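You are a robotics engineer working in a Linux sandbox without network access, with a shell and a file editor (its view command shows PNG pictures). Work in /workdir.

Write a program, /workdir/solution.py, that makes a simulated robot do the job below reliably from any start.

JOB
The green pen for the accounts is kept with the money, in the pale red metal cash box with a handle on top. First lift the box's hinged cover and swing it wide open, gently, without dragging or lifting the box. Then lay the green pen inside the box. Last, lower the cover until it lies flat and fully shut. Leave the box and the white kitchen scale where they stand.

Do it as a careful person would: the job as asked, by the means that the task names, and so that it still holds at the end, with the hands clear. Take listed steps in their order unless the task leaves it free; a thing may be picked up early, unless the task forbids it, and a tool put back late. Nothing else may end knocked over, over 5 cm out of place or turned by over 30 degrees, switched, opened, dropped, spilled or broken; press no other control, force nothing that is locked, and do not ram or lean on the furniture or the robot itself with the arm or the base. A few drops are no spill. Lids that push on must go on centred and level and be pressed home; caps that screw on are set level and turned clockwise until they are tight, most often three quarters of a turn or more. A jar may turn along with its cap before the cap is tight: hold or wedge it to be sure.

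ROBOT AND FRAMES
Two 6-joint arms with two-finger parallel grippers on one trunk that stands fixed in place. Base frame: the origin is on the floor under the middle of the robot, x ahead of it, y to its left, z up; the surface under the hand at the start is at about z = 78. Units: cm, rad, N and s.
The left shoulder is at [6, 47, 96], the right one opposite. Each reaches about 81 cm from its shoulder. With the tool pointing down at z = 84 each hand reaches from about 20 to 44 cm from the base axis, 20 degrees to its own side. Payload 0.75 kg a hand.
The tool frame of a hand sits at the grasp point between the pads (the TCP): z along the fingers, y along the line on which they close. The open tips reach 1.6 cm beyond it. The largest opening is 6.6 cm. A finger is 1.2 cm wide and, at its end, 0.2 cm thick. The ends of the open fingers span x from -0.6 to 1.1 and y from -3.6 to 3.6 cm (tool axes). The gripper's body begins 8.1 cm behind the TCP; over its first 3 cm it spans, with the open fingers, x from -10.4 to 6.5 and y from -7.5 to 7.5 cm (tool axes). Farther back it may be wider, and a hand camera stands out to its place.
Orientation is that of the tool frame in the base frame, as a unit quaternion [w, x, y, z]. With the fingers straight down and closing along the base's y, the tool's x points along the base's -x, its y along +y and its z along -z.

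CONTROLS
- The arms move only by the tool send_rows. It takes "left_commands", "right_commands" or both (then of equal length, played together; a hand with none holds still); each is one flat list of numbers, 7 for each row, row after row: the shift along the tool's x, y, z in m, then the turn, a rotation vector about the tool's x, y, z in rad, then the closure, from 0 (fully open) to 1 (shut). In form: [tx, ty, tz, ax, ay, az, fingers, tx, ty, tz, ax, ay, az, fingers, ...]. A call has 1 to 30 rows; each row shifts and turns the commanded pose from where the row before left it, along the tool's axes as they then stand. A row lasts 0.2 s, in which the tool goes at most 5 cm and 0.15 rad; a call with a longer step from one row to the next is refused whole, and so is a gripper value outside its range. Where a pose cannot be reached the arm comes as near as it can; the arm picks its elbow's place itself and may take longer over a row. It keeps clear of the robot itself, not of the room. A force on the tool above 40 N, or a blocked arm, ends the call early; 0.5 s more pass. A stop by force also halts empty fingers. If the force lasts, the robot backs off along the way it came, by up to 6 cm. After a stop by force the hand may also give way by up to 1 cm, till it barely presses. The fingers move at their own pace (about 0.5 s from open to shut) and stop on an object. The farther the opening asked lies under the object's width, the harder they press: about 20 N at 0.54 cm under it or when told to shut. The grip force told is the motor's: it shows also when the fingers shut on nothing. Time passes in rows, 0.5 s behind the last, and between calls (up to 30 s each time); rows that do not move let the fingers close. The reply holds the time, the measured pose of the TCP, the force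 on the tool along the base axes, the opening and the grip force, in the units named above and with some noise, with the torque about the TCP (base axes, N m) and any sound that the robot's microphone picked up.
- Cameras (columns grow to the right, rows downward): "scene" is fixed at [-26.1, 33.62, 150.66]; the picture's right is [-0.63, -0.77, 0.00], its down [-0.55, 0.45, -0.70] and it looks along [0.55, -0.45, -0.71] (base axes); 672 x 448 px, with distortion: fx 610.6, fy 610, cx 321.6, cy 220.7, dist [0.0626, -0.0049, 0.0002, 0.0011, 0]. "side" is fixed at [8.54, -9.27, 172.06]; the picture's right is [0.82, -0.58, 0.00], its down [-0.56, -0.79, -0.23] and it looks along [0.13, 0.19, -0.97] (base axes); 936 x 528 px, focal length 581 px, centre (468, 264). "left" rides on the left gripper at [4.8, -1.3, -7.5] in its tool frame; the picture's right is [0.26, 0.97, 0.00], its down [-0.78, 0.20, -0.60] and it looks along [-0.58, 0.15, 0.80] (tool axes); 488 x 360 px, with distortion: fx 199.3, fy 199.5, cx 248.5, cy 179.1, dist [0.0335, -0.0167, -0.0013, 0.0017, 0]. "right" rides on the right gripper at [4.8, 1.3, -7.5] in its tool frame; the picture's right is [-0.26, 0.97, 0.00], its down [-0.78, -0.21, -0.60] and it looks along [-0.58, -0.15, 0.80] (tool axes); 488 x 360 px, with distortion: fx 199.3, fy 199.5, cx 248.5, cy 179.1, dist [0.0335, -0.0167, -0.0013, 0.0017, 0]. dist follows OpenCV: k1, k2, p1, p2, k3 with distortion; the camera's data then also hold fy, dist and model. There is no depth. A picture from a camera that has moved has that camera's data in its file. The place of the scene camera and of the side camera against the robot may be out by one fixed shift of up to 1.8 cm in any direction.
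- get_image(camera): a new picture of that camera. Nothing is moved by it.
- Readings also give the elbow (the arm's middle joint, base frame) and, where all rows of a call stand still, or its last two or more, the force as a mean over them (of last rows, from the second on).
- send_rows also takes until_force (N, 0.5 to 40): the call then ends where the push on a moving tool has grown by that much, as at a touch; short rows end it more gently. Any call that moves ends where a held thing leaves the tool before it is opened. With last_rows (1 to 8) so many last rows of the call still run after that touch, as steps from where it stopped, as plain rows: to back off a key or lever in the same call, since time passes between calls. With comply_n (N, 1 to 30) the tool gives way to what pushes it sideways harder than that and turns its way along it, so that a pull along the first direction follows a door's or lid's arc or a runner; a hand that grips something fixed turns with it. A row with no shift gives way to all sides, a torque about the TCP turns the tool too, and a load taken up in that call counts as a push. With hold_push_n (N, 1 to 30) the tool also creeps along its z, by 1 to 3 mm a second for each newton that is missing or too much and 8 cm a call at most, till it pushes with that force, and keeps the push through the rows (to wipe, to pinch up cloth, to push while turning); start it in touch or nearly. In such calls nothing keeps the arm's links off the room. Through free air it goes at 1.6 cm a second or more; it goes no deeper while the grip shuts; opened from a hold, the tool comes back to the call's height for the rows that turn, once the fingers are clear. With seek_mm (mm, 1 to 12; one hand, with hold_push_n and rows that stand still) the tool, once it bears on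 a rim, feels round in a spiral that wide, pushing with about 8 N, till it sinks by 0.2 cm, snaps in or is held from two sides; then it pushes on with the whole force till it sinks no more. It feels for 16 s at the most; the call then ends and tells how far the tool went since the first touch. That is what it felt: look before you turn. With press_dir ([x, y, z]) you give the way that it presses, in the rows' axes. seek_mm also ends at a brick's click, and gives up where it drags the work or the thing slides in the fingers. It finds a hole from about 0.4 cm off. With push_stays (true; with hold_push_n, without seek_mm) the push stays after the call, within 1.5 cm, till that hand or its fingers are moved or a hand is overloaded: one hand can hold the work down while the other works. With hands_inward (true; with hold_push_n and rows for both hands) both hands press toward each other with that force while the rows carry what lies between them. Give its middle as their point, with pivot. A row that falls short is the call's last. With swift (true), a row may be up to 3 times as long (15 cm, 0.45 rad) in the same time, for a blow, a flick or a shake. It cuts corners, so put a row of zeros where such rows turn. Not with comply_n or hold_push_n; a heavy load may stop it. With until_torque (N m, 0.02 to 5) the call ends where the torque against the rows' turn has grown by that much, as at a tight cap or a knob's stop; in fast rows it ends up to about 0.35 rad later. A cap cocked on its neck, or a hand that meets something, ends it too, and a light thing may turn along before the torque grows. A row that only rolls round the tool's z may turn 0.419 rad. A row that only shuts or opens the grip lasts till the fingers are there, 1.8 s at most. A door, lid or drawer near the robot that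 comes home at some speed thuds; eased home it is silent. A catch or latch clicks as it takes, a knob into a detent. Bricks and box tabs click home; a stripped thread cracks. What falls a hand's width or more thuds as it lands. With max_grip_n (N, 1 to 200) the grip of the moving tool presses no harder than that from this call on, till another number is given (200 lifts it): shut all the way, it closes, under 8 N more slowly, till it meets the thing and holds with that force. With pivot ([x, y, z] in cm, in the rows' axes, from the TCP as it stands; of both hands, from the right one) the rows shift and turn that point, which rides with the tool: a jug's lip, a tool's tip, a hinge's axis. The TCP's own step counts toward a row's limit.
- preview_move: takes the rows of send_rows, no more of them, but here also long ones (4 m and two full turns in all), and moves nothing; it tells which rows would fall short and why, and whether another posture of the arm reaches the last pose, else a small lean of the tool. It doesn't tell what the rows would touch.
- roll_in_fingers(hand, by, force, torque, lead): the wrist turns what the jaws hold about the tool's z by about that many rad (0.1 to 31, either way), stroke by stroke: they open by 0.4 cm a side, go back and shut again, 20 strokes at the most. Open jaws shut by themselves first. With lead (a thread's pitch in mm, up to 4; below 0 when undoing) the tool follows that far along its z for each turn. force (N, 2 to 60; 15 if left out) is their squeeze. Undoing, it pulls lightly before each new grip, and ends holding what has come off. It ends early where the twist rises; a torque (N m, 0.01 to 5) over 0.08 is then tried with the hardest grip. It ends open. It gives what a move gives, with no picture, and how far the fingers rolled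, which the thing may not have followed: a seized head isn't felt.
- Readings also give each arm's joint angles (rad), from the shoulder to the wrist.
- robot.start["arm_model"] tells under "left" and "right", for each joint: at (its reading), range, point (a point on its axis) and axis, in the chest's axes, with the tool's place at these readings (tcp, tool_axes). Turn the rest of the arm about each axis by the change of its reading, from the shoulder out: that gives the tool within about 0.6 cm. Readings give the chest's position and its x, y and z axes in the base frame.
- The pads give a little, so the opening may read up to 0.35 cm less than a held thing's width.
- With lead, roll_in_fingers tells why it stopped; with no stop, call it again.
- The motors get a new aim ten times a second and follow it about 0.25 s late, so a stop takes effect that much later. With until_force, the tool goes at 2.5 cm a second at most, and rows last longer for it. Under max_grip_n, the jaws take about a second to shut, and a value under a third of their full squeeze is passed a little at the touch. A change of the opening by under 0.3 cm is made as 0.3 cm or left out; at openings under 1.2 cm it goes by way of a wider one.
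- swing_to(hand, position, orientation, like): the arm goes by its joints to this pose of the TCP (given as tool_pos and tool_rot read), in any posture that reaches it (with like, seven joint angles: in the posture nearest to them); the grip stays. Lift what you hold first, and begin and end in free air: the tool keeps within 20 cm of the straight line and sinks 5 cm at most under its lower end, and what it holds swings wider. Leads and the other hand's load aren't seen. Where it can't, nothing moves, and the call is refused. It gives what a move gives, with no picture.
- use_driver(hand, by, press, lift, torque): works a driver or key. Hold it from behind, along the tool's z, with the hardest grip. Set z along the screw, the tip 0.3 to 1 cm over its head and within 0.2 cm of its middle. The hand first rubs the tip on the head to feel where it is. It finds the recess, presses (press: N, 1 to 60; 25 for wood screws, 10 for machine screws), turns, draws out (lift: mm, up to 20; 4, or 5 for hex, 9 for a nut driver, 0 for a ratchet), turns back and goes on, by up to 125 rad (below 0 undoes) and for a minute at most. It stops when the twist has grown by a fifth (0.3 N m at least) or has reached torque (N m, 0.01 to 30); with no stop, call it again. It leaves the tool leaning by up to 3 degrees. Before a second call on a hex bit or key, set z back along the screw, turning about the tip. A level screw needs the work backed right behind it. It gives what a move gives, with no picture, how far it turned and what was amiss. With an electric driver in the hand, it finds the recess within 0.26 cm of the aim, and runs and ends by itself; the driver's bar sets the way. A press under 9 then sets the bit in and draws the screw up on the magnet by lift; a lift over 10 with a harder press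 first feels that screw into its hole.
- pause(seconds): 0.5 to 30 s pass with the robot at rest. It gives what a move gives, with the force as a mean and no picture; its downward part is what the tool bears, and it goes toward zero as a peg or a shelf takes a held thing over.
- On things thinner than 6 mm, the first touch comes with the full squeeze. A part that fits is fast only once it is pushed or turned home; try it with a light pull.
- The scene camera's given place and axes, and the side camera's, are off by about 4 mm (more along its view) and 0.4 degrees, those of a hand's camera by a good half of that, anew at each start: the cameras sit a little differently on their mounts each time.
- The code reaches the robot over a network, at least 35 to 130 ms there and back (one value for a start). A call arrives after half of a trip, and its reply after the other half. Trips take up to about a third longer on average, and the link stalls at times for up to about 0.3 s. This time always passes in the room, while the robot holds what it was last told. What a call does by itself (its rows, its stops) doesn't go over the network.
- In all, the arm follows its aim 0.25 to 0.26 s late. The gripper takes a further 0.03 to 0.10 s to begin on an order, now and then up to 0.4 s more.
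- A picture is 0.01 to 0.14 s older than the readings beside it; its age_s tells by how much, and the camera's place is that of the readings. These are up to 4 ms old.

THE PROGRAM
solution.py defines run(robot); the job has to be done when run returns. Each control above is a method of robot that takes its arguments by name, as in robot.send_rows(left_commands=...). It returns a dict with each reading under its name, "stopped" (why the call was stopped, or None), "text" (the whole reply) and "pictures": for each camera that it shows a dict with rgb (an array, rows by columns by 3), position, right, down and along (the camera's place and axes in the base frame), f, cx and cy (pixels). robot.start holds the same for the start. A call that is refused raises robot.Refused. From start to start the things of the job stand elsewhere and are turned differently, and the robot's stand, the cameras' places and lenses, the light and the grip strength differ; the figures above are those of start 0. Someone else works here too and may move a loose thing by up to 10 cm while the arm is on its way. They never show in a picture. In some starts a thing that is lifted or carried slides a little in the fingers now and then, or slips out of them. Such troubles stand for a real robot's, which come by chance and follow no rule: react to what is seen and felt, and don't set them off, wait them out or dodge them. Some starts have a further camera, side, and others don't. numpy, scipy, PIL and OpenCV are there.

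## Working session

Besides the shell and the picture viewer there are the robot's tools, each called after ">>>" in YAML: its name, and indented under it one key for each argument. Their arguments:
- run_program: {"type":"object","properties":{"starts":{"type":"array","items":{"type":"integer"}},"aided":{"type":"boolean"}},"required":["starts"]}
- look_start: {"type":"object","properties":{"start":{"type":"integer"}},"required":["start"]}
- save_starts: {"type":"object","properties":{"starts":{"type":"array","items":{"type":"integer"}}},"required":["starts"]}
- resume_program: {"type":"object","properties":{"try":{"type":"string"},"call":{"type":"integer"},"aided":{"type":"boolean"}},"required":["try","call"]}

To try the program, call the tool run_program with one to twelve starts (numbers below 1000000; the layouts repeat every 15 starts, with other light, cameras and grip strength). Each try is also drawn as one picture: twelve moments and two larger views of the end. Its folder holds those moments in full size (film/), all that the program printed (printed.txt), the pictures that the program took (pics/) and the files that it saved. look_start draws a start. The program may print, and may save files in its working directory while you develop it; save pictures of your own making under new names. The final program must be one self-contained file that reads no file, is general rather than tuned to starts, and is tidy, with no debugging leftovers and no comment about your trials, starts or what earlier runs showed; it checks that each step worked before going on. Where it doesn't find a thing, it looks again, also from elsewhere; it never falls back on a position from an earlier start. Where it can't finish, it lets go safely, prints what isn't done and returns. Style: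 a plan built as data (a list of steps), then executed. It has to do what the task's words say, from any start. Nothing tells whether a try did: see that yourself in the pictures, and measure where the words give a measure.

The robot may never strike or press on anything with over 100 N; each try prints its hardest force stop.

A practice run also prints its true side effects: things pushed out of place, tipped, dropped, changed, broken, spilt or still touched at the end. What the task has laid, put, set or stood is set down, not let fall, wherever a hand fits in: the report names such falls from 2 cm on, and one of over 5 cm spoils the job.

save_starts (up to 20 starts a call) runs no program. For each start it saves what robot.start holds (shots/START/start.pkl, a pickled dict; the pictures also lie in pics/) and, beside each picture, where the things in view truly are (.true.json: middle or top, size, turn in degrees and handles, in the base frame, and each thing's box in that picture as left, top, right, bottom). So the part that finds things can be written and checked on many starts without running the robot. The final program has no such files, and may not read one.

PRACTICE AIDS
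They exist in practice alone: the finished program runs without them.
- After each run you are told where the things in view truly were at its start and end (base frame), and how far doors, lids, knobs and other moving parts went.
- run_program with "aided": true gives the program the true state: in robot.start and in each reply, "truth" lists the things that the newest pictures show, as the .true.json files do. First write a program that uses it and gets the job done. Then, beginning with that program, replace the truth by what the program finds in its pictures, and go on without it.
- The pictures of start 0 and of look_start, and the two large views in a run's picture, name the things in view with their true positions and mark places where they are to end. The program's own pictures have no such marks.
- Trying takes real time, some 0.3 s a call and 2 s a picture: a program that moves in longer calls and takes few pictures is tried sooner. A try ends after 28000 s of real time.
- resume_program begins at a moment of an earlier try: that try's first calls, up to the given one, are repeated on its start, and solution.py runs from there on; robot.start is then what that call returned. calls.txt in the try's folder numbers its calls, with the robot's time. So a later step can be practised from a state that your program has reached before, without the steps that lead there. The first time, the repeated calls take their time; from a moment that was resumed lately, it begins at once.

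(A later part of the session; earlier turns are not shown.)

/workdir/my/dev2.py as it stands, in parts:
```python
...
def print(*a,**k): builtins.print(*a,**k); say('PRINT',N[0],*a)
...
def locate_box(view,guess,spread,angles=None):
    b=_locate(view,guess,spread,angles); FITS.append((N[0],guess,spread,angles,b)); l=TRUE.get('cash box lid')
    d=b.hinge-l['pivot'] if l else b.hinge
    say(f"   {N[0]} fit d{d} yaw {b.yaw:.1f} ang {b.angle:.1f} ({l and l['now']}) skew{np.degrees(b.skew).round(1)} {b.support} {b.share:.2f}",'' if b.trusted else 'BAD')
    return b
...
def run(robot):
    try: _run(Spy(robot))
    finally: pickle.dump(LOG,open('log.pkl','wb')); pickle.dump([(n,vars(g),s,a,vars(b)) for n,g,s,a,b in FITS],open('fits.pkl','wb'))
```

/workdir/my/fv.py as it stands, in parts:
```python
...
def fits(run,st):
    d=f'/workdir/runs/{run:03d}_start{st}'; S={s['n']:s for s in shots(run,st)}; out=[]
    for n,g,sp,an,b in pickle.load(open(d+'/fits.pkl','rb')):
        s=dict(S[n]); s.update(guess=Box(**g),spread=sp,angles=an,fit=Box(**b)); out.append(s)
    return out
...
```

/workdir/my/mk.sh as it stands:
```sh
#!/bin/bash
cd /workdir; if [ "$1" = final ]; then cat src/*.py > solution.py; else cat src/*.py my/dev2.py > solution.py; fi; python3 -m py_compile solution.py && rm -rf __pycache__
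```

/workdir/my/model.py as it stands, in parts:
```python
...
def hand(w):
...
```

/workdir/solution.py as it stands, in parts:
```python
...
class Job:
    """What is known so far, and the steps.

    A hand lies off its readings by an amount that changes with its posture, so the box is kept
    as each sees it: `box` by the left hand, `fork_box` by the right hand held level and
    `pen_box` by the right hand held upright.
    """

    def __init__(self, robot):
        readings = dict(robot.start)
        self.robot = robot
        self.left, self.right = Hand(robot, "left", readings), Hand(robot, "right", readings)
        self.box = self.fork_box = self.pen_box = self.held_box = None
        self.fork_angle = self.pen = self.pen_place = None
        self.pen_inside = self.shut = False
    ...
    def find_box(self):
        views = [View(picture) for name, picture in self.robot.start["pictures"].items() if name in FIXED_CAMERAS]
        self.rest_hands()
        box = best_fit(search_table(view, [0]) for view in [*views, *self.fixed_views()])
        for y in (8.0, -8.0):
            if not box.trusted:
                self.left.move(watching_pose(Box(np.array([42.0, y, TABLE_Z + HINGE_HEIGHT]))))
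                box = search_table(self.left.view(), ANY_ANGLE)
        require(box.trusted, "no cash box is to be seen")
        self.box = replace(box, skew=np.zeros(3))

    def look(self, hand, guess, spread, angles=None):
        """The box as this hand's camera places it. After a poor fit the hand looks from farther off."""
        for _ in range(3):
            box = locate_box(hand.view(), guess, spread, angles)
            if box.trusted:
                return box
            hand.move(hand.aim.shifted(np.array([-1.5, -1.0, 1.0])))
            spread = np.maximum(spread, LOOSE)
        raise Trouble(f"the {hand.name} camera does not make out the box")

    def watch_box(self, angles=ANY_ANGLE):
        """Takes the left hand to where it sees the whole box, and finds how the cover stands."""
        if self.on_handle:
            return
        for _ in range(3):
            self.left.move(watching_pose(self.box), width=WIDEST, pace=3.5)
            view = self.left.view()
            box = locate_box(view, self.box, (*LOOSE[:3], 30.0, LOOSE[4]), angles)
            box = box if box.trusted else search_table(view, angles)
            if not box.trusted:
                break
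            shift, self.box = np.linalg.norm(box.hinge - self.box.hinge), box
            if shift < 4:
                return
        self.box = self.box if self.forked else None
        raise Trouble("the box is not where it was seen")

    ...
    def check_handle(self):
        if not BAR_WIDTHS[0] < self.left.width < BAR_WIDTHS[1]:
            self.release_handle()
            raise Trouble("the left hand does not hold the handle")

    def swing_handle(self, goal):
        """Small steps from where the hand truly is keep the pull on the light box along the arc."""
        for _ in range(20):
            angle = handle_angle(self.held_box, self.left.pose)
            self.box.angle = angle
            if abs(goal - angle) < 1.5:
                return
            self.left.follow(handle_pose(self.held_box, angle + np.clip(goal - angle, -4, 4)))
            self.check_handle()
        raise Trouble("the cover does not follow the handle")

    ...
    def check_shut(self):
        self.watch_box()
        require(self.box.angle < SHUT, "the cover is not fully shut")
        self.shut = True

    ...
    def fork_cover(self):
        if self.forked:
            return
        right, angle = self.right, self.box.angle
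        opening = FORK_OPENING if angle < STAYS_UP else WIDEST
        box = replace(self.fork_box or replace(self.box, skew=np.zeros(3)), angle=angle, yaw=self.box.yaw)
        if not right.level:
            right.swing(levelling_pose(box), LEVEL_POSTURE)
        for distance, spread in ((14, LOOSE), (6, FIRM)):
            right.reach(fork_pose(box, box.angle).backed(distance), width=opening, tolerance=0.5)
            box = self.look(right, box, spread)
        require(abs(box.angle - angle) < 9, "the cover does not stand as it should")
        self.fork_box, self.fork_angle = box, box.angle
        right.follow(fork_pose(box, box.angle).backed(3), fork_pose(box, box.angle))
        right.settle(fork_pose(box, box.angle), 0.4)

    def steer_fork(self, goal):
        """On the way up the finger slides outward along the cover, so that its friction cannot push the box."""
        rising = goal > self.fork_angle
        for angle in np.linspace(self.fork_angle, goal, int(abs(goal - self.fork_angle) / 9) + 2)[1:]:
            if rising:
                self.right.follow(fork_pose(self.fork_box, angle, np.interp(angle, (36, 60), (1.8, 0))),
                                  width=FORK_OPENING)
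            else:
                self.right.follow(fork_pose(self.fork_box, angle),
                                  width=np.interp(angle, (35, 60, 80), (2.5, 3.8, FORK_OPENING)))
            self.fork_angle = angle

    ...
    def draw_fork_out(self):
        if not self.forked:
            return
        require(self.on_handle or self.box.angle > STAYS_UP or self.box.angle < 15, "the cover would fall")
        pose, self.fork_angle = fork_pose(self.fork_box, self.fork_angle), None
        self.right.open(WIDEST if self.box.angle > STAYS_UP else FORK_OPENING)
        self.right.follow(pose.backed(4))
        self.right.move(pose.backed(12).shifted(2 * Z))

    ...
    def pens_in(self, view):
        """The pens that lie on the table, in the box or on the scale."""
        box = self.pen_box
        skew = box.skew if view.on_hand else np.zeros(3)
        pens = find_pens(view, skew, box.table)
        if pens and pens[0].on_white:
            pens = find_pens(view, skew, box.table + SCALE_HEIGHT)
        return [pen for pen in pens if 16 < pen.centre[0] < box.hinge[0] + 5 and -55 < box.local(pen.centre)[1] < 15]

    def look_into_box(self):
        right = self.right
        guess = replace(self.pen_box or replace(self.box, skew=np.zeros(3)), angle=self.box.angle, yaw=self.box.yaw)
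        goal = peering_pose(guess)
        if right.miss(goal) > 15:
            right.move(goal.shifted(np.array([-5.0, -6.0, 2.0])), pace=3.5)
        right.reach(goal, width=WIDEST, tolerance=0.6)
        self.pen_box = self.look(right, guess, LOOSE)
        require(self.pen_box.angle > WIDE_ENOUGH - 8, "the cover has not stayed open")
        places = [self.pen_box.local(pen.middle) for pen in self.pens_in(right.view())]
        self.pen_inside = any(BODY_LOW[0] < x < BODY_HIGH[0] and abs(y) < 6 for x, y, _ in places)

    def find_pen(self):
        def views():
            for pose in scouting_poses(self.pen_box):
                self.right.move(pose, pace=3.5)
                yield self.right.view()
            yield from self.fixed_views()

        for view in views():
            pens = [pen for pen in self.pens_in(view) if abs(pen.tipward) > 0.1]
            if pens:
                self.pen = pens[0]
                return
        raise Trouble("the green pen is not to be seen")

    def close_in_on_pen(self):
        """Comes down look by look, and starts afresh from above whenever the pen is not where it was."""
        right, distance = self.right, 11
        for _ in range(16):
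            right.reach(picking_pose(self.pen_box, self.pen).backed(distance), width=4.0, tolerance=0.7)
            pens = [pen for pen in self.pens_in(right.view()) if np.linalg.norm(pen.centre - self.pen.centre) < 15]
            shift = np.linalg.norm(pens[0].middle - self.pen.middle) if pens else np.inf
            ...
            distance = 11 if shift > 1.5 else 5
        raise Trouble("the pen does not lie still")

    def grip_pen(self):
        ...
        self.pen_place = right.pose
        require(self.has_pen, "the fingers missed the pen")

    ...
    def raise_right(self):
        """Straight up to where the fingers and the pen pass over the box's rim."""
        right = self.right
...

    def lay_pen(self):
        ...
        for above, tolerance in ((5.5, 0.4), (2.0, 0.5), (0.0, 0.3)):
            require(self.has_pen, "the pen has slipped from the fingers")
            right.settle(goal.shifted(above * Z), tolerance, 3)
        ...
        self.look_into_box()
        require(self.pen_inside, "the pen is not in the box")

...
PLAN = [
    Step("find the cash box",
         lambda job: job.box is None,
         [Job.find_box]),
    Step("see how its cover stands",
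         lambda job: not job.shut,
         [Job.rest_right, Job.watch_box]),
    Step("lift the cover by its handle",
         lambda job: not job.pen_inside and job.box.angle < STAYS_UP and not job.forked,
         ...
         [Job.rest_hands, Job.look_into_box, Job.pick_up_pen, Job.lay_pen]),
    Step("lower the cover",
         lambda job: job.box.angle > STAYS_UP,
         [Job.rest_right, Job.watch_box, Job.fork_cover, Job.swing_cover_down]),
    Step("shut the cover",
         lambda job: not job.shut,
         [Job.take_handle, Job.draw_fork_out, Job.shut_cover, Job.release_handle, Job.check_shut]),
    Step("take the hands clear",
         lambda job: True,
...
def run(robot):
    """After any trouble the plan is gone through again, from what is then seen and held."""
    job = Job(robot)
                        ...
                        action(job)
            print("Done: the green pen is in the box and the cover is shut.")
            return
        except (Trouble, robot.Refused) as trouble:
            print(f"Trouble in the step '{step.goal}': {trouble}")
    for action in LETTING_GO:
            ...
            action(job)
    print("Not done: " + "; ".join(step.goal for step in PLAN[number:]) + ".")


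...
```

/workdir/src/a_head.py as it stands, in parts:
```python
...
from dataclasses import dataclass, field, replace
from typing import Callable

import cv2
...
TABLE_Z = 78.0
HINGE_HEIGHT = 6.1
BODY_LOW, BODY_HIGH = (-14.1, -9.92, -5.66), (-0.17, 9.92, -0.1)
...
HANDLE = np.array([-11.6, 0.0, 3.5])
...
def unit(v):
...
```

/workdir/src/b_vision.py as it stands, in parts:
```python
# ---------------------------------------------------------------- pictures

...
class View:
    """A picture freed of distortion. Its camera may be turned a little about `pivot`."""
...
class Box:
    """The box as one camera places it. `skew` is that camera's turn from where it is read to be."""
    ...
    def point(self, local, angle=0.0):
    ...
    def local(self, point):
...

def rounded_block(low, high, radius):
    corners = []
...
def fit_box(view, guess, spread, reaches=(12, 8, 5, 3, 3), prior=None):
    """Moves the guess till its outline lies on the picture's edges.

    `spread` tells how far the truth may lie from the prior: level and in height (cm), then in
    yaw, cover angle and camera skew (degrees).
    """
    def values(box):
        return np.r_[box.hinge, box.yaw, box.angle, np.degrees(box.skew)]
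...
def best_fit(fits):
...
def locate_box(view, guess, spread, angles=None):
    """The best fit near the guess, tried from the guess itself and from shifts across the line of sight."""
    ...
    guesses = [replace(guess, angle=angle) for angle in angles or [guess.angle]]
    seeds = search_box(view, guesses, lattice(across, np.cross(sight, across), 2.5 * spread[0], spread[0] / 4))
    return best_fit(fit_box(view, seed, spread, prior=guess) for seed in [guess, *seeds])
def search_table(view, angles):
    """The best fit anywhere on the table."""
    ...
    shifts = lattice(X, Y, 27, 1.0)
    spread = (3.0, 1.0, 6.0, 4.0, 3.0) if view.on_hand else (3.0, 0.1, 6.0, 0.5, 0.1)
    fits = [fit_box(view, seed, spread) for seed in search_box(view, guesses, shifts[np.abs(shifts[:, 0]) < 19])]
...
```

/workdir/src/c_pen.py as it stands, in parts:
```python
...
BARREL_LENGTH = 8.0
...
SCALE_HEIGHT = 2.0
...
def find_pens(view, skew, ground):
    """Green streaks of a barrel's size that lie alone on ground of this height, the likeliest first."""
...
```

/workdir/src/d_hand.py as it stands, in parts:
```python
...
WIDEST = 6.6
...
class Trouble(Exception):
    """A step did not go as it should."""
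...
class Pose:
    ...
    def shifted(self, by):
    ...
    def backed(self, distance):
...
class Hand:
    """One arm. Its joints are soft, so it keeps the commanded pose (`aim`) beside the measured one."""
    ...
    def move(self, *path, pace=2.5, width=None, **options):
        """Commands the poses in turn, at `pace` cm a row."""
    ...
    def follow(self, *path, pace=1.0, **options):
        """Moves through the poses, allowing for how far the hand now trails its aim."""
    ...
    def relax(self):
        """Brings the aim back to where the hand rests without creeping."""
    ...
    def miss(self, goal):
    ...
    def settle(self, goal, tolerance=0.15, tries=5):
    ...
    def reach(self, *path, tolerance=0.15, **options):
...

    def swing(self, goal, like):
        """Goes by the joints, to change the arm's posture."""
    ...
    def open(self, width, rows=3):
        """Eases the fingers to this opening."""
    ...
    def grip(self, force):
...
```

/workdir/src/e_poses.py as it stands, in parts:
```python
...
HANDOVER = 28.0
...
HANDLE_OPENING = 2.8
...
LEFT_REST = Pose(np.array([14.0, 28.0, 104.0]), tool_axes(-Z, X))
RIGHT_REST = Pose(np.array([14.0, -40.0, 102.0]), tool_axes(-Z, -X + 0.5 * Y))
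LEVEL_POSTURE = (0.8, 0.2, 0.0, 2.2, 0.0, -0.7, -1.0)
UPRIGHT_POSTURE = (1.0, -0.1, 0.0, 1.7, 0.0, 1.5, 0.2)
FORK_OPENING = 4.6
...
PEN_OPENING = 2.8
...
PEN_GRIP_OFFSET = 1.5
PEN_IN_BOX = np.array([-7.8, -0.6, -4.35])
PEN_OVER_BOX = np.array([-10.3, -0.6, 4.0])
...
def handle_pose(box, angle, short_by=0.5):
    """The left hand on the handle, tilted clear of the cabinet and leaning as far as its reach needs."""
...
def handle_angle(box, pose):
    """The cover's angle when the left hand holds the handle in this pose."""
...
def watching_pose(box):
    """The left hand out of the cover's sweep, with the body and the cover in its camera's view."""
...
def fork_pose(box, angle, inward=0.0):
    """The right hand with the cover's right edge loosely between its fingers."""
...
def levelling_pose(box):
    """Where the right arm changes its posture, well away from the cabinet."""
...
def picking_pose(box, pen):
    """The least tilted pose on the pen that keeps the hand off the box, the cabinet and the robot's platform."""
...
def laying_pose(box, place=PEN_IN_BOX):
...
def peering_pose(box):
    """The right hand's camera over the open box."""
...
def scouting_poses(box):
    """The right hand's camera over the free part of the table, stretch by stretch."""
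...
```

```bash
cd /workdir && cut -c1-170 runs/011_start12/out.txt | head -72 | sed 's/ pen (.*//'
```

```text
4 find_box t=8 w 6.6 6.6 fork None | lid -0.0 box [47.1, -11.1] None
   6 fit d[ 0.63  0.17 -0.04] yaw 0.1 ang 0.1 (-0.0) skew[ 0.2 -0.7 -1.6] 125 1.00 
6 watch_box t=14 w 6.6 6.6 fork None | lid -0.0 box [47.1, -11.1] 0
   9 fit d[0.76 0.22 0.01] yaw -0.1 ang -0.4 (-0.0) skew[ 0.  -1.6 -1.2] 107 0.99 
   11 fit d[ 0.78  0.21 -0.07] yaw -0.0 ang -0.4 (-0.0) skew[-0.1 -1.6 -1.2] 109 0.98 
14 take_handle t=25 w 0.76 6.6 fork None | lid 1.1 box [47.2, -11.1] 0
26 lift_cover t=35 w 0.76 6.6 fork None | lid 31.3 box [46.9, -11.1] 0
   30 fit d[-2.19  0.73 -1.5 ] yaw 0.2 ang 30.1 (31.2) skew[ 0.4  1.8 -9. ] 114 0.67 
   33 fit d[-2.31  1.5  -0.56] yaw -0.0 ang 30.3 (31.2) skew[ 2.5  1.6 -9.2] 116 0.74 
34 fork_cover t=46 w 0.76 4.51 fork 30 | lid 31.2 box [46.9, -11.2] 0
   39 fit d[0.53 0.2  0.07] yaw 0.1 ang 26.6 (26.9) skew[-0.5 -0.8 -2.2] 91 0.92 
39 hand_cover_over t=52 w 6.6 4.53 fork 38 | lid 26.9 box [46.9, -11.2] 0
   43 fit d[0.54 0.14 0.09] yaw 0.5 ang 59.2 (61.3) skew[-0.3 -0.8 -2.2] 145 0.92 
   47 fit d[ 0.82 -0.15 -0.16] yaw 0.1 ang 99.3 (89.6) skew[-0.1 -1.1 -2.2] 157 0.96 
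   49 fit d[ 0.82 -0.13 -0.16] yaw -0.2 ang 99.5 (90.0) skew[-0.  -1.  -2.2] 154 0.94 
   51 fit d[ 0.8  -0.   -0.15] yaw 0.2 ang 86.7 (86.5) skew[ 0.1 -1.  -2.2] 138 0.87 
   53 fit d[ 0.79  0.01 -0.15] yaw 0.1 ang 86.0 (86.1) skew[ 0.1 -1.  -2.2] 139 0.88 
   55 fit d[ 0.79  0.01 -0.14] yaw 0.0 ang 85.9 (86.1) skew[ 0.1 -1.  -2.2] 145 0.90 
   57 fit d[ 0.8  -0.06 -0.14] yaw -0.3 ang 99.1 (91.7) skew[ 0.1 -1.  -2.2] 154 0.93 
   59 fit d[ 0.78 -0.05 -0.13] yaw -0.2 ang 99.1 (92.0) skew[ 0.1 -1.  -2.2] 161 0.94 
   61 fit d[ 0.81 -0.09 -0.16] yaw -0.2 ang 99.1 (89.6) skew[ 0.1 -1.  -2.2] 158 0.93 
   63 fit d[ 0.74 -0.   -0.09] yaw -0.3 ang 114.3 (82.9) skew[ 0.1 -0.9 -2.2] 147 0.85 
   66 fit d[ 0.57  0.03 -0.02] yaw 0.2 ang 94.5 (63.8) skew[ 0.1 -0.8 -2.2] 137 0.82 
   68 fit d[ 0.59  0.06 -0.01] yaw 0.6 ang 91.6 (59.8) skew[ 0.1 -0.8 -2.3] 135 0.82 
68 swing_cover_up t=75 w 6.6 3.24 fork 51 | lid 59.8 box [47.0, -10.6] 1
!! 70 draw_fork_out ['heard: thud']
71 draw_fork_out t=81 w 6.6 6.6 fork None | lid -0.0 box [47.0, -10.7] 1
   73 fit d[ 0.51  0.09 -0.19] yaw 0.6 ang 0.5 (-0.0) skew[ 0.1 -0.3 -2.3] 119 1.00 
73 check_open t=82 w 6.6 6.6 fork None | lid -0.0 box [47.0, -10.7] 1
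PRINT 73 Trouble in the step 'swing the cover wide open': the cover is not wide open
75 rest_right t=88 w 6.6 6.6 fork None | lid -0.0 box [47.0, -10.7] 1
   77 fit d[ 0.63  0.27 -0.02] yaw 0.6 ang -0.0 (-0.0) skew[ 0.5 -0.8 -1.9] 124 1.00 
77 watch_box t=89 w 6.6 6.6 fork None | lid -0.0 box [47.0, -10.7] 1
   80 fit d[0.83 0.17 0.06] yaw 0.6 ang -0.4 (-0.0) skew[ 0.4 -1.5 -1.8] 107 0.99 
   83 fit d[ 0.75  0.09 -0.  ] yaw 0.6 ang -0.5 (-0.0) skew[-0.  -1.7 -1.8] 108 0.99 
86 take_handle t=101 w 0.76 6.6 fork None | lid 1.2 box [47.1, -10.7] 1
97 lift_cover t=110 w 0.76 6.6 fork None | lid 28.6 box [47.2, -10.6] 2
   101 fit d[-1.82  0.61 -0.66] yaw 0.6 ang 27.7 (28.6) skew[ 4.2  0.9 -9.4] 162 0.91 
   104 fit d[-1.9   1.15 -0.5 ] yaw 0.6 ang 27.5 (28.5) skew[  3.8   1.8 -10.2] 67 0.77 
105 fork_cover t=122 w 0.76 4.51 fork 28 | lid 28.5 box [47.2, -10.6] 2
   110 fit d[0.92 0.57 0.87] yaw 0.6 ang 22.3 (24.2) skew[ 0.3 -2.6 -2.6] 92 0.91 
110 hand_cover_over t=128 w 6.55 4.53 fork 36 | lid 24.2 box [47.2, -10.6] 2
   114 fit d[0.89 0.47 0.87] yaw 0.4 ang 56.9 (61.5) skew[ 0.4 -2.5 -2.6] 128 0.82 
   118 fit d[1.1  0.28 0.66] yaw 0.8 ang 84.9 (91.3) skew[ 0.4 -2.8 -2.6] 155 0.97 
   120 fit d[1.25 0.1  0.54] yaw 0.5 ang 91.5 (91.6) skew[ 0.4 -2.9 -2.5] 159 0.97 
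120 swing_cover_up t=137 w 6.55 4.55 fork 89 | lid 91.6 box [47.2, -10.6] 2
123 draw_fork_out t=142 w 6.55 6.58 fork None | lid 91.6 box [47.2, -10.6] 2
   125 fit d[ 0.9  -0.15  0.01] yaw 0.5 ang 91.6 (91.6) skew[ 0.3 -1.5 -2.9] 158 0.96 
125 check_open t=143 w 6.55 6.58 fork None | lid 91.6 box [47.2, -10.6] 2
128 rest_hands t=153 w 6.55 6.58 fork None | lid 91.6 box [47.2, -10.6] 2
   132 fit d[ 0.21 -0.27 -0.3 ] yaw 0.6 ang 92.6 (91.6) skew[ 5.   3.6 -8.3] 185 0.80 
   133 pens [] ([28.2, -41.3, 78.5], 84.0)
133 look_into_box t=157 w 6.55 6.58 fork None | lid 91.6 box [47.2, -10.6] 2
   135 pens [(array([ 28.18, -41.05,  78.2 ]), 81, 5.7, 0.72)] ([28.2, -41.3, 78.5], 84.0)
135 find_pen t=160 w 6.55 6.58 fork None | lid 91.6 box [47.2, -10.6] 2
   137 pens [(array([ 26.63, -41.96,  78.2 ]), 83, 8.1, 0.7)] ([28.2, -41.3, 78.5], 84.0)
   139 pens [(array([ 26.41, -41.98,  78.2 ]), 83, 7.9, 0.78)] ([28.2, -41.3, 78.5], 84.0)
   141 pens [(array([ 26.87, -41.4 ,  78.2 ]), 84, 8.0, 0.8)] ([28.2, -41.3, 78.5], 84.0)
   143 pens [(array([ 26.96, -41.32,  78.2 ]), 84, 8.1, 0.74)] ([28.2, -41.3, 78.5], 84.0)
143 close_in_on_pen t=166 w 6.55 3.91 fork None | lid 91.6 box [47.2, -10.6] 2
!! 151 grip_pen ['stopped in row 1 (right hand): the force on the tool passed its limit at 43 N (the readings are from after the stop); the commanded pose is now the meas
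151 grip_pen t=174 w 6.55 1.01 fork None | lid 91.6 box [47.2, -10.6] 2
151 pick_up_pen t=174 w 6.55 1.01 fork None | lid 91.6 box [47.2, -10.6] 2
PRINT 151 Trouble in the step 'lay the green pen in the box': the right arm was stopped: stopped in row 1 (right hand): the force on the tool passed its limit at 43 N (th
   153 fit d[ 0.67 -0.47 -0.26] yaw 0.5 ang 95.2 (91.6) skew[ 0.  -0.5 -3. ] 160 0.98 
153 watch_box t=177 w 6.55 1.31 fork None | lid 91.6 box [47.2, -10.6] 2
154 rest_hands t=181 w 6.55 1.31 fork None | lid 91.6 box [47.2, -10.6] 2
!! 156 look_into_box ['heard: thud']
   158 fit d[0.61 0.05 0.16] yaw 0.5 ang 90.9 (91.6) skew[ 5.9  3.  -8.2] 186 0.87 
   159 pens [] ([29.7, -23.5, 78.6], 89.0)
159 look_into_box t=186 w 6.55 6.6 fork None | lid 91.6 box [47.2, -10.6] 2
   161 pens [(array([ 30.62, -22.09,  78.66]), 89, 4.2, 0.71)] ([29.7, -23.5, 78.6], 89.0)
```

```bash
cd /workdir/my && python3 lg.py 11 12 142 153 | cut -c1-150; python3 lg.py 11 1 84 98 | cut -c1-150; N=$(grep "grip_pen t" ../runs/011_start12/out.txt | tail -1| cut -d' ' -f1); python3 lg.py 11 12 $((N-9)) $((N+2)) | cut -c1-150
```

```text
142 close_in_on_pen send 165.7 [25.9, -44.41, 84.08] [-10.1, -1.8, 4.5] 3.91 lid 91.6 [] None [28.2, -41.3, 78.5]
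143 close_in_on_pen get_ 165.7 [25.9, -44.41, 84.08] [-10.1, -1.8, 4.5] 3.91 lid 91.6 [] None [28.2, -41.3, 78.5]
144 grip_pen send 167.0 [27.17, -43.22, 82.0] [0.2, -1.2, 7.6] 3.91 lid 91.6 [] None [28.2, -41.3, 78.5]
145 grip_pen send 167.8 [27.0, -43.11, 81.65] [3.4, -2.4, 8.1] 3.91 lid 91.6 [40.1, -10.8] -88.0 [28.2, -41.3, 78.5]
146 grip_pen send 168.8 [26.75, -43.13, 80.13] [4.2, 1.2, 7.9] 2.81 lid 91.6 [40.1, -10.8] -88.0 [28.2, -41.3, 78.5]
147 grip_pen send 169.7 [26.75, -43.17, 79.87] [3.0, -0.8, 8.1] 2.81 lid 91.6 [40.1, -10.8] -88.0 [28.2, -41.3, 78.5]
148 grip_pen send 170.5 [26.76, -43.14, 79.67] [3.0, 0.0, 8.1] 2.81 lid 91.6 [40.1, -10.8] -88.0 [28.2, -41.3, 78.5]
149 grip_pen send 171.3 [26.81, -43.15, 79.54] [-0.8, -2.8, 22.7] 2.85 lid 91.6 [40.1, -10.8] -88.0 [28.2, -41.3, 78.5]
150 grip_pen send 172.1 [26.79, -43.15, 79.53] [4.0, -4.7, 12.8] 2.81 lid 91.6 [40.1, -10.8] -88.0 [28.2, -41.3, 78.5]
151 grip_pen send 174.1 [25.99, -43.12, 79.46] [-4.4, -2.0, 5.2] 1.01 lid 91.6 [40.1, -10.8] -88.0 [27.0, -41.1, 78.6]
152 watch_box send 177.2 [26.1, -43.11, 79.48] [-0.3, 0.3, 3.5] 1.31 lid 91.6 [40.1, -10.8] -88.0 [27.1, -41.1, 78.6]
153 watch_box get_ 177.2 [26.1, -43.11, 79.48] [-0.3, 0.3, 3.5] 1.31 lid 91.6 [40.1, -10.8] -88.0 [27.1, -41.1, 78.6]
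84 close_in_on_pen get_ 89.0 [28.28, -13.03, 84.77] [-5.1, -6.3, -1.5] 4.03 lid 89.4 [39.6, -1.8] -88.0 [29.9, -10.6, 78.5]
85 grip_pen send 90.2 [29.59, -11.99, 82.78] [-6.9, -8.0, 3.7] 4.03 lid 89.4 [39.6, -1.8] -88.0 [29.9, -10.6, 78.5]
86 grip_pen send 91.0 [29.66, -11.87, 82.54] [-5.7, -7.5, 4.4] 4.03 lid 89.4 [39.6, -1.8] -88.0 [29.9, -10.6, 78.5]
87 grip_pen send 92.0 [29.84, -11.73, 81.33] [0.2, 0.4, 6.3] 2.82 lid 89.4 [39.6, -1.8] -88.0 [29.9, -10.6, 78.5]
88 grip_pen send 92.7 [29.87, -11.7, 81.05] [0.6, 1.6, 7.8] 2.79 lid 89.4 [39.6, -1.8] -88.0 [29.9, -10.6, 78.5]
89 grip_pen send 93.5 [29.83, -11.7, 80.72] [-1.4, -1.3, 7.9] 2.79 lid 89.5 [39.6, -1.8] -88.0 [29.9, -10.6, 78.5]
90 grip_pen send 94.2 [29.82, -11.63, 80.58] [-0.8, 0.8, 9.0] 2.79 lid 89.6 [39.7, -1.8] -88.0 [29.9, -10.6, 78.5]
91 grip_pen send 95.0 [29.81, -11.64, 80.33] [-1.9, -1.3, 8.3] 2.79 lid 89.6 [39.7, -1.8] -88.0 [29.9, -10.6, 78.5]
92 grip_pen send 95.7 [29.78, -11.6, 80.01] [-1.5, -1.0, 8.6] 2.79 lid 89.6 [39.7, -1.7] -88.0 [29.9, -10.6, 78.5]
93 grip_pen send 96.5 [29.79, -11.58, 79.94] [-1.8, -2.2, 12.1] 2.82 lid 89.6 [39.7, -1.7] -88.0 [29.9, -10.6, 78.5]
94 grip_pen send 97.2 [29.81, -11.57, 79.94] [-4.0, -5.1, 19.1] 2.82 lid 89.6 [39.7, -1.8] -88.0 [29.9, -10.6, 78.5]
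95 grip_pen send 98.0 [29.8, -11.57, 79.93] [-1.5, -0.9, 15.4] 2.82 lid 89.6 [39.7, -1.8] -88.0 [29.9, -10.6, 78.5]
96 grip_pen send 100.1 [29.72, -11.56, 79.79] [-0.7, -0.1, 9.3] 0.9 lid 89.6 [39.7, -1.8] -88.0 [30.4, -10.6, 78.6]
97 raise_right send 102.8 [29.57, -12.11, 88.05] [-1.1, 1.4, -8.9] 0.9 lid 89.6 [39.7, -1.8] -88.0 [29.7, -10.9, 86.9]
98 raise_right send 103.8 [29.9, -11.56, 89.83] [0.9, 0.0, -10.3] 0.9 lid 89.6 [39.7, -1.8] -88.0 [30.1, -10.3, 88.8]
167 close_in_on_pen get_ 193.0 [29.37, -26.09, 84.81] [5.1, 2.1, 5.3] 3.91 lid 91.6 [40.1, -10.8] -88.0 [29.7, -23.5, 78.6]
168 grip_pen send 194.4 [29.28, -25.16, 82.19] [0.4, -1.6, 6.1] 3.91 lid 91.6 [40.1, -10.8] -88.0 [29.7, -23.5, 78.6]
169 grip_pen send 195.4 [29.18, -25.06, 80.56] [-4.1, -5.0, 6.3] 2.83 lid 91.6 [40.1, -10.8] -88.0 [29.7, -23.5, 78.6]
170 grip_pen send 196.2 [29.19, -24.98, 80.29] [-3.5, -3.9, 6.0] 2.83 lid 91.6 [40.1, -10.8] -88.0 [29.7, -23.5, 78.6]
171 grip_pen send 197.0 [29.24, -24.95, 80.02] [-3.9, -3.9, 4.5] 2.83 lid 91.6 [40.1, -10.8] -88.0 [29.7, -23.5, 78.6]
172 grip_pen send 197.8 [29.28, -24.91, 79.81] [-2.2, -1.5, 6.4] 2.83 lid 91.6 [40.1, -10.8] -88.0 [29.7, -23.5, 78.6]
173 grip_pen send 198.7 [29.3, -24.87, 79.57] [-1.2, -1.5, 6.9] 2.83 lid 91.6 [40.1, -10.8] -88.0 [29.7, -23.5, 78.6]
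174 grip_pen send 199.5 [29.37, -24.84, 79.48] [-2.8, -3.2, 13.8] 2.78 lid 91.6 [40.1, -10.8] -88.0 [29.7, -23.5, 78.6]
175 grip_pen send 200.3 [29.37, -24.84, 79.48] [-4.3, -2.3, 8.4] 2.78 lid 91.6 [40.1, -10.8] -88.0 [29.7, -23.5, 78.6]
176 grip_pen send 202.7 [29.43, -24.75, 79.48] [2.3, 2.1, 8.1] 0.9 lid 91.6 [40.1, -10.8] -88.0 [30.0, -23.5, 78.6]
177 raise_right send 205.3 [28.71, -25.12, 88.32] [-1.8, 1.1, -11.5] 0.9 lid 91.6 [40.1, -10.8] -88.0 [28.8, -23.4, 87.6]
178 raise_right send 206.4 [29.46, -24.79, 89.45] [-0.4, 1.0, -11.0] 0.9 lid 91.6 [40.1, -10.8] -88.0 [29.6, -23.0, 88.7]
```

```bash
cd /workdir && python3 - <<'E'
import re
p='src/a_head.py'; s=open(p).read()
s=s.replace("from typing import Callable\n","from typing import Callable, NamedTuple\n")
open(p,'w').write(s)

p='src/b_vision.py'; s=open(p).read()
s=s.replace('''def rounded_block(low, high, radius):''','''class Spread(NamedTuple):
    """How far the truth may lie from a guess at the box, in cm and degrees."""
    level: float
    height: float
    yaw: float
    angle: float
    skew: float


def rounded_block(low, high, radius):''')
s=s.replace('''    """Moves the guess till its outline lies on the picture's edges.

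    `spread` tells how far the truth may lie from the prior: level and in height (cm), then in
    yaw, cover angle and camera skew (degrees).
    """
''','''    """Moves the guess till its outline lies on the picture's edges, keeping near the prior."""
''')
s=s.replace("2.5 * spread[0], spread[0] / 4))","2.5 * spread.level, spread.level / 4))")
s=s.replace("spread = (3.0, 1.0, 6.0, 4.0, 3.0) if view.on_hand else (3.0, 0.1, 6.0, 0.5, 0.1)","spread = Spread(3.0, 1.0, 6.0, 4.0, 3.0) if view.on_hand else Spread(3.0, 0.1, 6.0, 0.5, 0.1)")
open(p,'w').write(s)

p='src/d_hand.py'; s=open(p).read()
s=s.replace('''    def swing(self, goal, like):''','''    def feel_down(self, step, count, limit):
        """Sinks step by step till the upward force passes the limit."""
        for _ in range(count):
            self.move(self.aim.shifted(-step * Z))
            if self.upward_force > limit:
                return

    def swing(self, goal, like):''')
open(p,'w').write(s)

p='src/e_poses.py'; s=open(p).read()
s=s.replace("PEN_IN_BOX = np.array([-7.8, -0.6, -4.35])","PEN_IN_BOX = np.array([-8.4, -0.6, -4.35])")
open(p,'w').write(s)
E
cat > src/f_job.py <<'E'


# ---------------------------------------------------------------- the job

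SHUT, HALF_OPEN, STEEP, WIDE_ENOUGH, WIDE_OPEN = 3.5, 45.0, 72.0, 86.0, 92.0
ANY_ANGLE = (0, 15, 30, 45, 60, 75, 90)
BAR_WIDTHS, PEN_WIDTHS = (0.35, 1.1), (0.6, 1.5)
LOOSE = Spread(level=2.5, height=1.5, yaw=0.5, angle=3.0, skew=5.0)
FIRM = Spread(level=0.6, height=0.5, yaw=0.7, angle=3.0, skew=1.5)
SWINGING = Spread(level=0.8, height=0.6, yaw=1.0, angle=10.0, skew=2.0)
WATCHED = Spread(level=0.5, height=0.2, yaw=1.5, angle=8.0, skew=0.4)
FIXED_CAMERAS = ("scene", "side")


def require(condition, complaint):
    if not condition:
        raise Trouble(complaint)


class Job:
    """What is known so far, and the steps.

    A hand lies off its readings by an amount that changes with its posture, so the box is kept
    as each sees it: `box` by the left hand, `fork_box` by the right hand held level and
    `pen_box` by the right hand held upright. `angle` tells how far the cover is open.
    """

    def __init__(self, robot):
        readings = dict(robot.start)
        self.robot = robot
        self.left, self.right = Hand(robot, "left", readings), Hand(robot, "right", readings)
        self.box = self.fork_box = self.pen_box = self.held_box = None
        self.fork_angle = self.levelled_at = self.pen = self.picked_at = None
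        self.angle = 0.0
        self.pen_inside = self.shut = False

    @property
    def on_handle(self):
        return self.held_box is not None

    @property
    def forked(self):
        return self.fork_angle is not None

    @property
    def has_pen(self):
        return self.right.closure == 1 and PEN_WIDTHS[0] < self.right.width < PEN_WIDTHS[1]

    # ---- looking

    def fixed_views(self):
        for name in FIXED_CAMERAS:
            if name in self.robot.start["pictures"]:
                yield View(self.robot.get_image(camera=name)["pictures"][name])

    def find_box(self):
        views = [View(picture) for name, picture in self.robot.start["pictures"].items() if name in FIXED_CAMERAS]
        self.rest_hands()
        box = best_fit(search_table(view, [0]) for view in [*views, *self.fixed_views()])
        for y in (8.0, -8.0):
            if not box.trusted:
                self.left.move(watching_pose(Box(np.array([42.0, y, TABLE_Z + HINGE_HEIGHT]))))
                box = search_table(self.left.view(), ANY_ANGLE)
        require(box.trusted, "no cash box is to be seen")
        self.box = replace(box, skew=np.zeros(3))

    def expected(self, earlier):
        """How the right hand should see the box now, given how it saw it earlier, if at all."""
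        return replace(earlier or replace(self.box, skew=np.zeros(3)), yaw=self.box.yaw, angle=self.angle)

    def look(self, hand, guess, spread):
        """The box as this hand's camera places it. After a poor fit the hand looks from farther off."""
        for _ in range(3):
            box = locate_box(hand.view(), guess, spread)
            if box.trusted:
                return box
            hand.move(hand.aim.shifted(np.array([-1.5, -1.0, 1.0])))
            spread = LOOSE
        raise Trouble(f"the {hand.name} camera does not make out the box")

    def watch_box(self):
        """Takes the left hand to where it sees the whole box. A steep cover's angle is not well seen from there."""
        if self.on_handle:
            return
        for _ in range(3):
            self.left.move(watching_pose(self.box), width=WIDEST, pace=3.5)
            view = self.left.view()
            box = locate_box(view, replace(self.box, angle=self.angle), LOOSE._replace(angle=30.0), ANY_ANGLE)
            box = box if box.trusted else search_table(view, ANY_ANGLE)
            if not box.trusted:
                break
            shift, self.box = np.linalg.norm(box.hinge - self.box.hinge), box
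            if min(self.angle, box.angle) < STEEP:
                self.angle = box.angle
            if shift < 4:
                return
            self.fork_box, self.pen_box = self.fork_box if self.forked else None, None
        self.box = self.box if self.forked else None
        raise Trouble("the box is not where it was seen")

    # ---- the left hand and the handle

    def take_handle(self):
        if self.on_handle:
            return
        left, closed = self.left, self.angle < SHUT
        box = replace(self.box, angle=0.0 if closed else self.angle)
        for short_by in (9.0, 5.2):
            left.reach(handle_pose(box, box.angle, short_by), width=WIDEST, tolerance=0.5)
            box = self.look(left, box, FIRM._replace(angle=0.2) if closed else FIRM)
        left.follow(handle_pose(box, box.angle, 2.5), width=HANDLE_OPENING)
        goal = handle_pose(box, box.angle)
        left.settle(goal, 0.25)
        left.grip(6)
        self.held_box = replace(box, hinge=box.hinge + left.pose.position - goal.position)
        self.check_handle()

    def check_handle(self):
        if not BAR_WIDTHS[0] < self.left.width < BAR_WIDTHS[1]:
            self.release_handle()
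            raise Trouble("the left hand does not hold the handle")

    def swing_handle(self, goal):
        """Small steps from where the hand truly is keep the pull on the light box along the arc."""
        for _ in range(20):
            self.angle = handle_angle(self.held_box, self.left.pose)
            if abs(goal - self.angle) < 1.5:
                return
            self.left.follow(handle_pose(self.held_box, self.angle + np.clip(goal - self.angle, -4, 4)))
            self.check_handle()
        raise Trouble("the cover does not follow the handle")

    def lift_cover(self):
        self.swing_handle(HANDOVER)
        self.left.relax()

    def shut_cover(self):
        """The last stretch goes at a creep, till the hand sinks no more."""
        left = self.left
        self.swing_handle(8.0)
        left.follow(handle_pose(self.held_box, 5.0), pace=0.15)
        step = 0.3 * unit(self.held_box.point(HANDLE, -1) - self.held_box.point(HANDLE, 1))
        heights = [np.inf, left.pose.position[2]]
        for _ in range(11):
            left.move(left.aim.shifted(step), pace=0.07)
            heights.append(left.pose.position[2])
            if heights[-3] - heights[-1] < 0.15 and handle_angle(self.held_box, left.pose) < 4:
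                break
        self.angle = 0.0

    def release_handle(self):
        """The hand rises nearly straight at first, so that no finger hooks the bar."""
        if not self.on_handle:
            return
        left, box, self.held_box = self.left, self.held_box, None
        clear = handle_pose(box, handle_angle(box, left.pose), 6.0)
        left.open(3.0)
        left.settle(left.pose.backed(1.1).shifted(1.1 * Z), 0.7, 4)
        left.follow(clear, pace=2.0)

    def check_shut(self):
        self.watch_box()
        require(self.angle < SHUT, "the cover is not fully shut")
        self.shut = True

    # ---- the right hand as a fork

    def fork_cover(self):
        if self.forked:
            return
        right, box = self.right, self.expected(self.fork_box)
        opening = FORK_OPENING if self.angle < HALF_OPEN else WIDEST
        if not right.level:
            self.levelled_at = levelling_pose(box)
            right.swing(self.levelled_at, LEVEL_POSTURE)
        for distance, spread in ((14, LOOSE), (6, FIRM)):
            right.reach(fork_pose(box, box.angle).backed(distance), width=opening, tolerance=0.5)
            box = self.look(right, box, spread)
        require(abs(box.angle - self.angle) < 10, "the cover does not stand as it should")
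        self.fork_box, self.fork_angle, self.angle = box, box.angle, box.angle
        right.follow(fork_pose(box, box.angle).backed(3), fork_pose(box, box.angle))
        right.settle(fork_pose(box, box.angle), 0.4)

    def steer_fork(self, goal):
        """On the way up the finger slides outward along the cover, so that its friction cannot push the box."""
        rising = goal > self.fork_angle
        for angle in np.linspace(self.fork_angle, goal, int(abs(goal - self.fork_angle) / 9) + 2)[1:]:
            if rising:
                self.right.follow(fork_pose(self.fork_box, angle, np.interp(angle, (36, 60), (1.8, 0))),
                                  width=FORK_OPENING)
            else:
                self.right.follow(fork_pose(self.fork_box, angle),
                                  width=np.interp(angle, (35, 60, 80), (2.5, 3.8, FORK_OPENING)))
            self.angle += angle - self.fork_angle
            self.fork_angle = angle

    def check_fork(self):
        if self.forked and not self.on_handle and self.angle < max(12, self.fork_angle - 30):
            self.draw_fork_out()
            raise Trouble("the cover is not on the fork")

    def hand_cover_over(self):
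        if self.on_handle:
            self.steer_fork(self.fork_angle + 11)
            self.release_handle()
            self.watch_box()
            self.check_fork()

    def sight_cover(self, hand, earlier, spread):
        """Finds the forked cover's angle anew."""
        guess = replace(earlier, angle=self.angle)
        box = locate_box(hand.view(), guess, spread, [self.angle + off for off in (-12, -6, 0, 6, 12)])
        require(box.trusted, f"the {hand.name} camera has lost sight of the cover")
        self.angle = box.angle
        return box

    def swing_cover_up(self):
        """The fork's own camera tells how far the cover has come; the steps shrink toward the cabinet."""
        if self.angle < 60:
            self.steer_fork(self.fork_angle + 60 - self.angle)
        box = self.sight_cover(self.right, self.fork_box, SWINGING)
        for _ in range(6):
            if self.angle > WIDE_OPEN - 1 or self.fork_angle > 108:
                break
            self.steer_fork(self.fork_angle + np.clip(0.7 * (WIDE_OPEN - self.angle), 1.2, 22))
            box = self.sight_cover(self.right, box, SWINGING)
        self.fork_box, self.fork_angle = box, self.angle

    def swing_cover_down(self):
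        """The left camera tells how far the cover has come."""
        self.steer_fork(min(self.fork_angle, HALF_OPEN))
        for _ in range(6):
            self.box = self.sight_cover(self.left, self.box, WATCHED)
            self.check_fork()
            if self.angle < HANDOVER + 4:
                self.right.relax()
                return
            self.steer_fork(max(self.fork_angle + 0.8 * (HANDOVER - self.angle), HANDOVER - 6))
        raise Trouble("the cover does not come down with the fork")

    def draw_fork_out(self):
        if not self.forked:
            return
        require(self.on_handle or not 15 < self.angle < STEEP, "the cover would fall")
        pose, self.fork_angle = fork_pose(self.fork_box, self.fork_angle), None
        self.right.open(WIDEST if self.angle > STEEP else FORK_OPENING)
        self.right.follow(self.right.pose.backed(4))
        self.right.move(pose.backed(12).shifted(2 * Z))

    def check_open(self):
        self.fork_box = self.look(self.right, self.expected(self.fork_box), LOOSE)
        self.angle = self.fork_box.angle
        require(self.angle > WIDE_ENOUGH, "the cover is not wide open")

    # ---- the right hand and the pen

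    def pens_in(self, view):
        """The pens that lie on the table, in the box or on the scale."""
        box = self.pen_box
        skew = box.skew if view.on_hand else np.zeros(3)
        pens = find_pens(view, skew, box.table)
        if pens and pens[0].on_white:
            pens = find_pens(view, skew, box.table + SCALE_HEIGHT)
        return [pen for pen in pens if 16 < pen.centre[0] < box.hinge[0] + 5 and -55 < box.local(pen.centre)[1] < 15]

    def look_into_box(self):
        if self.has_pen:
            return
        right, box = self.right, self.expected(self.pen_box)
        if right.miss(peering_pose(box)) > 15:
            right.move(peering_pose(box).shifted(np.array([-5.0, -6.0, 2.0])), pace=3.5)
        for _ in range(1 if self.pen_box else 2):
            right.reach(peering_pose(box), width=WIDEST, tolerance=0.6)
            box = self.look(right, replace(box, angle=self.angle), LOOSE._replace(angle=1.5))
        self.pen_box = box
        places = [box.local(pen.middle) for pen in self.pens_in(right.view())]
        self.pen_inside = any(BODY_LOW[0] < x < BODY_HIGH[0] and abs(y) < 6 for x, y, _ in places)
        if box.angle < WIDE_ENOUGH - 5:
            self.angle = box.angle
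            require(self.pen_inside, "the cover has not stayed open")

    def find_pen(self):
        def views():
            for pose in scouting_poses(self.pen_box):
                self.right.move(pose, pace=3.5)
                yield self.right.view()
            yield from self.fixed_views()

        for view in views():
            pens = [pen for pen in self.pens_in(view) if abs(pen.tipward) > 0.1]
            if pens:
                self.pen = pens[0]
                return
        raise Trouble("the green pen is not to be seen")

    def close_in_on_pen(self):
        """Comes down look by look, and starts afresh from above whenever the pen is not where it was."""
        right, distance = self.right, 11
        for _ in range(16):
            right.reach(picking_pose(self.pen_box, self.pen).backed(distance), width=4.0, tolerance=0.7)
            pens = [pen for pen in self.pens_in(right.view()) if np.linalg.norm(pen.centre - self.pen.centre) < 15]
            shift = np.linalg.norm(pens[0].middle - self.pen.middle) if pens else np.inf
            if shift > 2.5 and distance < 11:
                right.move(right.aim.shifted(6 * Z))
            if not pens:
                self.find_pen()
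            else:
                self.pen = pens[0]
            if shift < 0.4 and distance < 11 and abs(self.pen.length - BARREL_LENGTH) < 1.3:
                return
            distance = 11 if shift > 2.5 else 5
        raise Trouble("the pen does not lie still")

    def grip_pen(self):
        """The pen is thin, so the hand feels for the table; twice, as the fingers reach farther when nearly shut."""
        right = self.right
        goal = picking_pose(self.pen_box, self.pen)
        right.settle(goal.shifted(2.2 * Z), 0.25, 2)
        right.follow(goal.shifted(0.8 * Z), width=PEN_OPENING)
        touch = right.upward_force + 5
        right.feel_down(0.25, 11, touch)
        right.move(right.aim.shifted(0.8 * Z))
        right.open(1.5)
        right.feel_down(0.15, 6, touch - 2)
        right.move(right.aim.shifted(0.15 * Z))
        self.picked_at = right.pose
        right.grip(15)
        require(self.has_pen, "the fingers missed the pen")

    def pick_up_pen(self):
        if not (self.has_pen or self.pen_inside):
            self.find_pen()
            self.close_in_on_pen()
            self.grip_pen()

    def raise_right(self):
        """Straight up to where the fingers and the pen pass over the box's rim."""
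        right = self.right
        height = laying_pose(self.pen_box, PEN_OVER_BOX).position[2]
        if right.pose.position[2] < height - 1:
            goal = Pose(right.pose.position * (1, 1, 0) + height * Z, right.aim.axes)
            if self.pen_box.local(goal.position)[0] > PEN_OVER_BOX[0]:
                right.follow(goal.shifted(-4 * Z), pace=1.5)
                goal = goal.shifted(-2 * X)
            right.settle(goal, 0.8)

    def lay_pen(self):
        if self.pen_inside:
            return
        right, box = self.right, self.pen_box
        self.raise_right()
        right.follow(laying_pose(box, PEN_OVER_BOX), pace=2.0)
        right.settle(laying_pose(box, PEN_OVER_BOX), 0.6)
        goal = laying_pose(box)
        for above, tolerance in ((5.5, 0.4), (2.0, 0.5), (0.0, 0.3)):
            require(self.has_pen, "the pen has slipped from the fingers")
            right.settle(goal.shifted(above * Z), tolerance, 3)
        right.open(2.2)
        self.raise_right()
        self.look_into_box()
        require(self.pen_inside, "the pen is not in the box")

    # ---- getting clear

    def rest_left(self):
        left = self.left
        if self.on_handle or left.miss(LEFT_REST) < 3:
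            return
        if self.box and self.box.local(left.pose.position)[0] > -18 and left.pose.position[2] < 100:
            left.move(watching_pose(self.box), width=WIDEST)
        left.move(left.aim.shifted(min(0, 22 - left.aim.position[0]) * X), LEFT_REST, pace=3.5)

    def rest_right(self):
        right = self.right
        if self.forked or self.has_pen or right.miss(RIGHT_REST) < 3:
            return
        if right.level:
            right.move(self.levelled_at)
            right.swing(RIGHT_REST, UPRIGHT_POSTURE)
            return
        if right.closure == 1:
            right.open(2.2)
        if self.pen_box:
            self.raise_right()
        x, y, z = right.aim.position
        right.move(Pose(np.array([min(x, 24), y - 4, max(z, 98)]), right.aim.axes), RIGHT_REST, pace=3.5, width=WIDEST)

    def rest_hands(self):
        self.rest_right()
        self.rest_left()

    def put_pen_back(self):
        if self.has_pen:
            self.raise_right()
            above = self.picked_at.shifted((self.right.pose.position[2] - self.picked_at.position[2]) * Z)
            self.right.follow(above, self.picked_at.shifted(0.4 * Z))
            self.right.open(2.2)

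    def put_cover_down(self):
        if self.on_handle:
            self.draw_fork_out()
            self.shut_cover()
        elif self.forked and self.angle < STEEP:
            self.steer_fork(14)
            self.angle = 0.0


# ---------------------------------------------------------------- the plan

@dataclass
class Step:
    goal: str
    needed: Callable[[Job], bool]
    actions: list


PLAN = [
    Step("find the cash box",
         lambda job: job.box is None,
         [Job.find_box]),
    Step("see how its cover stands",
         lambda job: not job.shut and not job.has_pen,
         [Job.rest_right, Job.watch_box, Job.check_fork]),
    Step("lift the cover by its handle",
         lambda job: not job.pen_inside and job.angle < HALF_OPEN and not job.forked,
         [Job.take_handle, Job.lift_cover]),
    Step("swing the cover wide open",
         lambda job: not job.pen_inside and (job.angle < WIDE_ENOUGH or job.forked),
         [Job.fork_cover, Job.hand_cover_over, Job.swing_cover_up, Job.draw_fork_out, Job.check_open]),
    Step("lay the green pen in the box",
         lambda job: not job.pen_inside,
         [Job.rest_hands, Job.look_into_box, Job.pick_up_pen, Job.lay_pen]),
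    Step("lower the cover",
         lambda job: job.angle > HANDOVER + 8,
         [Job.rest_right, Job.watch_box, Job.fork_cover, Job.swing_cover_down]),
    Step("shut the cover",
         lambda job: not job.shut,
         [Job.take_handle, Job.draw_fork_out, Job.shut_cover, Job.release_handle, Job.check_shut]),
    Step("take the hands clear",
         lambda job: True,
         [Job.rest_hands]),
]
LETTING_GO = [Job.put_pen_back, Job.put_cover_down, Job.release_handle, Job.draw_fork_out, Job.rest_hands]
ATTEMPTS = 8


def run(robot):
    """After any trouble the plan is gone through again, from what is then seen and held."""
    job = Job(robot)
    for _ in range(ATTEMPTS):
        try:
            for number, step in enumerate(PLAN):
                if step.needed(job):
                    for action in step.actions:
                        action(job)
            print("Done: the green pen is in the box and the cover is shut.")
            return
        except (Trouble, robot.Refused) as trouble:
            print(f"Trouble in the step '{step.goal}': {trouble}")
    for action in LETTING_GO:
        with suppress(Trouble, robot.Refused):
            action(job)
    print("Not done: " + "; ".join(step.goal for step in PLAN[number:]) + ".")
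E
sed -i 's/pickle.dump(\[(n,vars(g),s,a,vars(b))/pickle.dump([(n,vars(g),tuple(s),a,vars(b))/; s/FITS.append((N\[0\],guess,spread,angles,b))/FITS.append((N[0],replace(guess),spread,angles,replace(b)))/' my/dev2.py
sed -i 's/spread=sp,/spread=Spread(*sp),/' my/fv.py
my/mk.sh; head -20 my/lv.py
```

```text
from v import *
import pickle
def th(r,n):
    for t in r.get('truth',[]):
        if t['name']==n and 'centre' in t: return t
    return {}
def shots(run,start):
    d=f'/workdir/runs/{run:03d}_start{start}'; out=[]; yaw=0; piv=None
    for n,tag,name,kw,r in pickle.load(open(d+'/log.pkl','rb')):
        if th(r,'cash box'): yaw=th(r,'cash box')['yaw']+90
        if th(r,'cash box lid'): piv=th(r,'cash box lid')
        if name=='get_image':
            cam=kw['camera']; out.append(dict(n=n,tag=tag,cam=cam,r=r,view=mkview(r,cam),box=Box(np.array(piv['pivot']),yaw,piv['now']),pen=th(r,'pen'),start=start,run=run))
    return out
def wire(view,box,col=(0,255,0),im=None):
    if im is None: im=np.ascontiguousarray(bright(np.clip(view.rgb,0,255)[:,:,::-1],0.7))
    _,_,px,_=outline(view,box)
    for p in px: cv2.circle(im,tuple(np.rint(p).astype(int)),1,col,-1)
    bar=view.project(box.point(HANDLE+np.outer(np.linspace(-3,3,7),Y),box.angle),box.skew)
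    for p in bar:
```

```bash
cd /workdir && sed -i 's/self.steer_fork(self.fork_angle + 11)/self.steer_fork(self.fork_box.angle + 11)/' src/f_job.py && my/mk.sh
```

```text
(no output)
```

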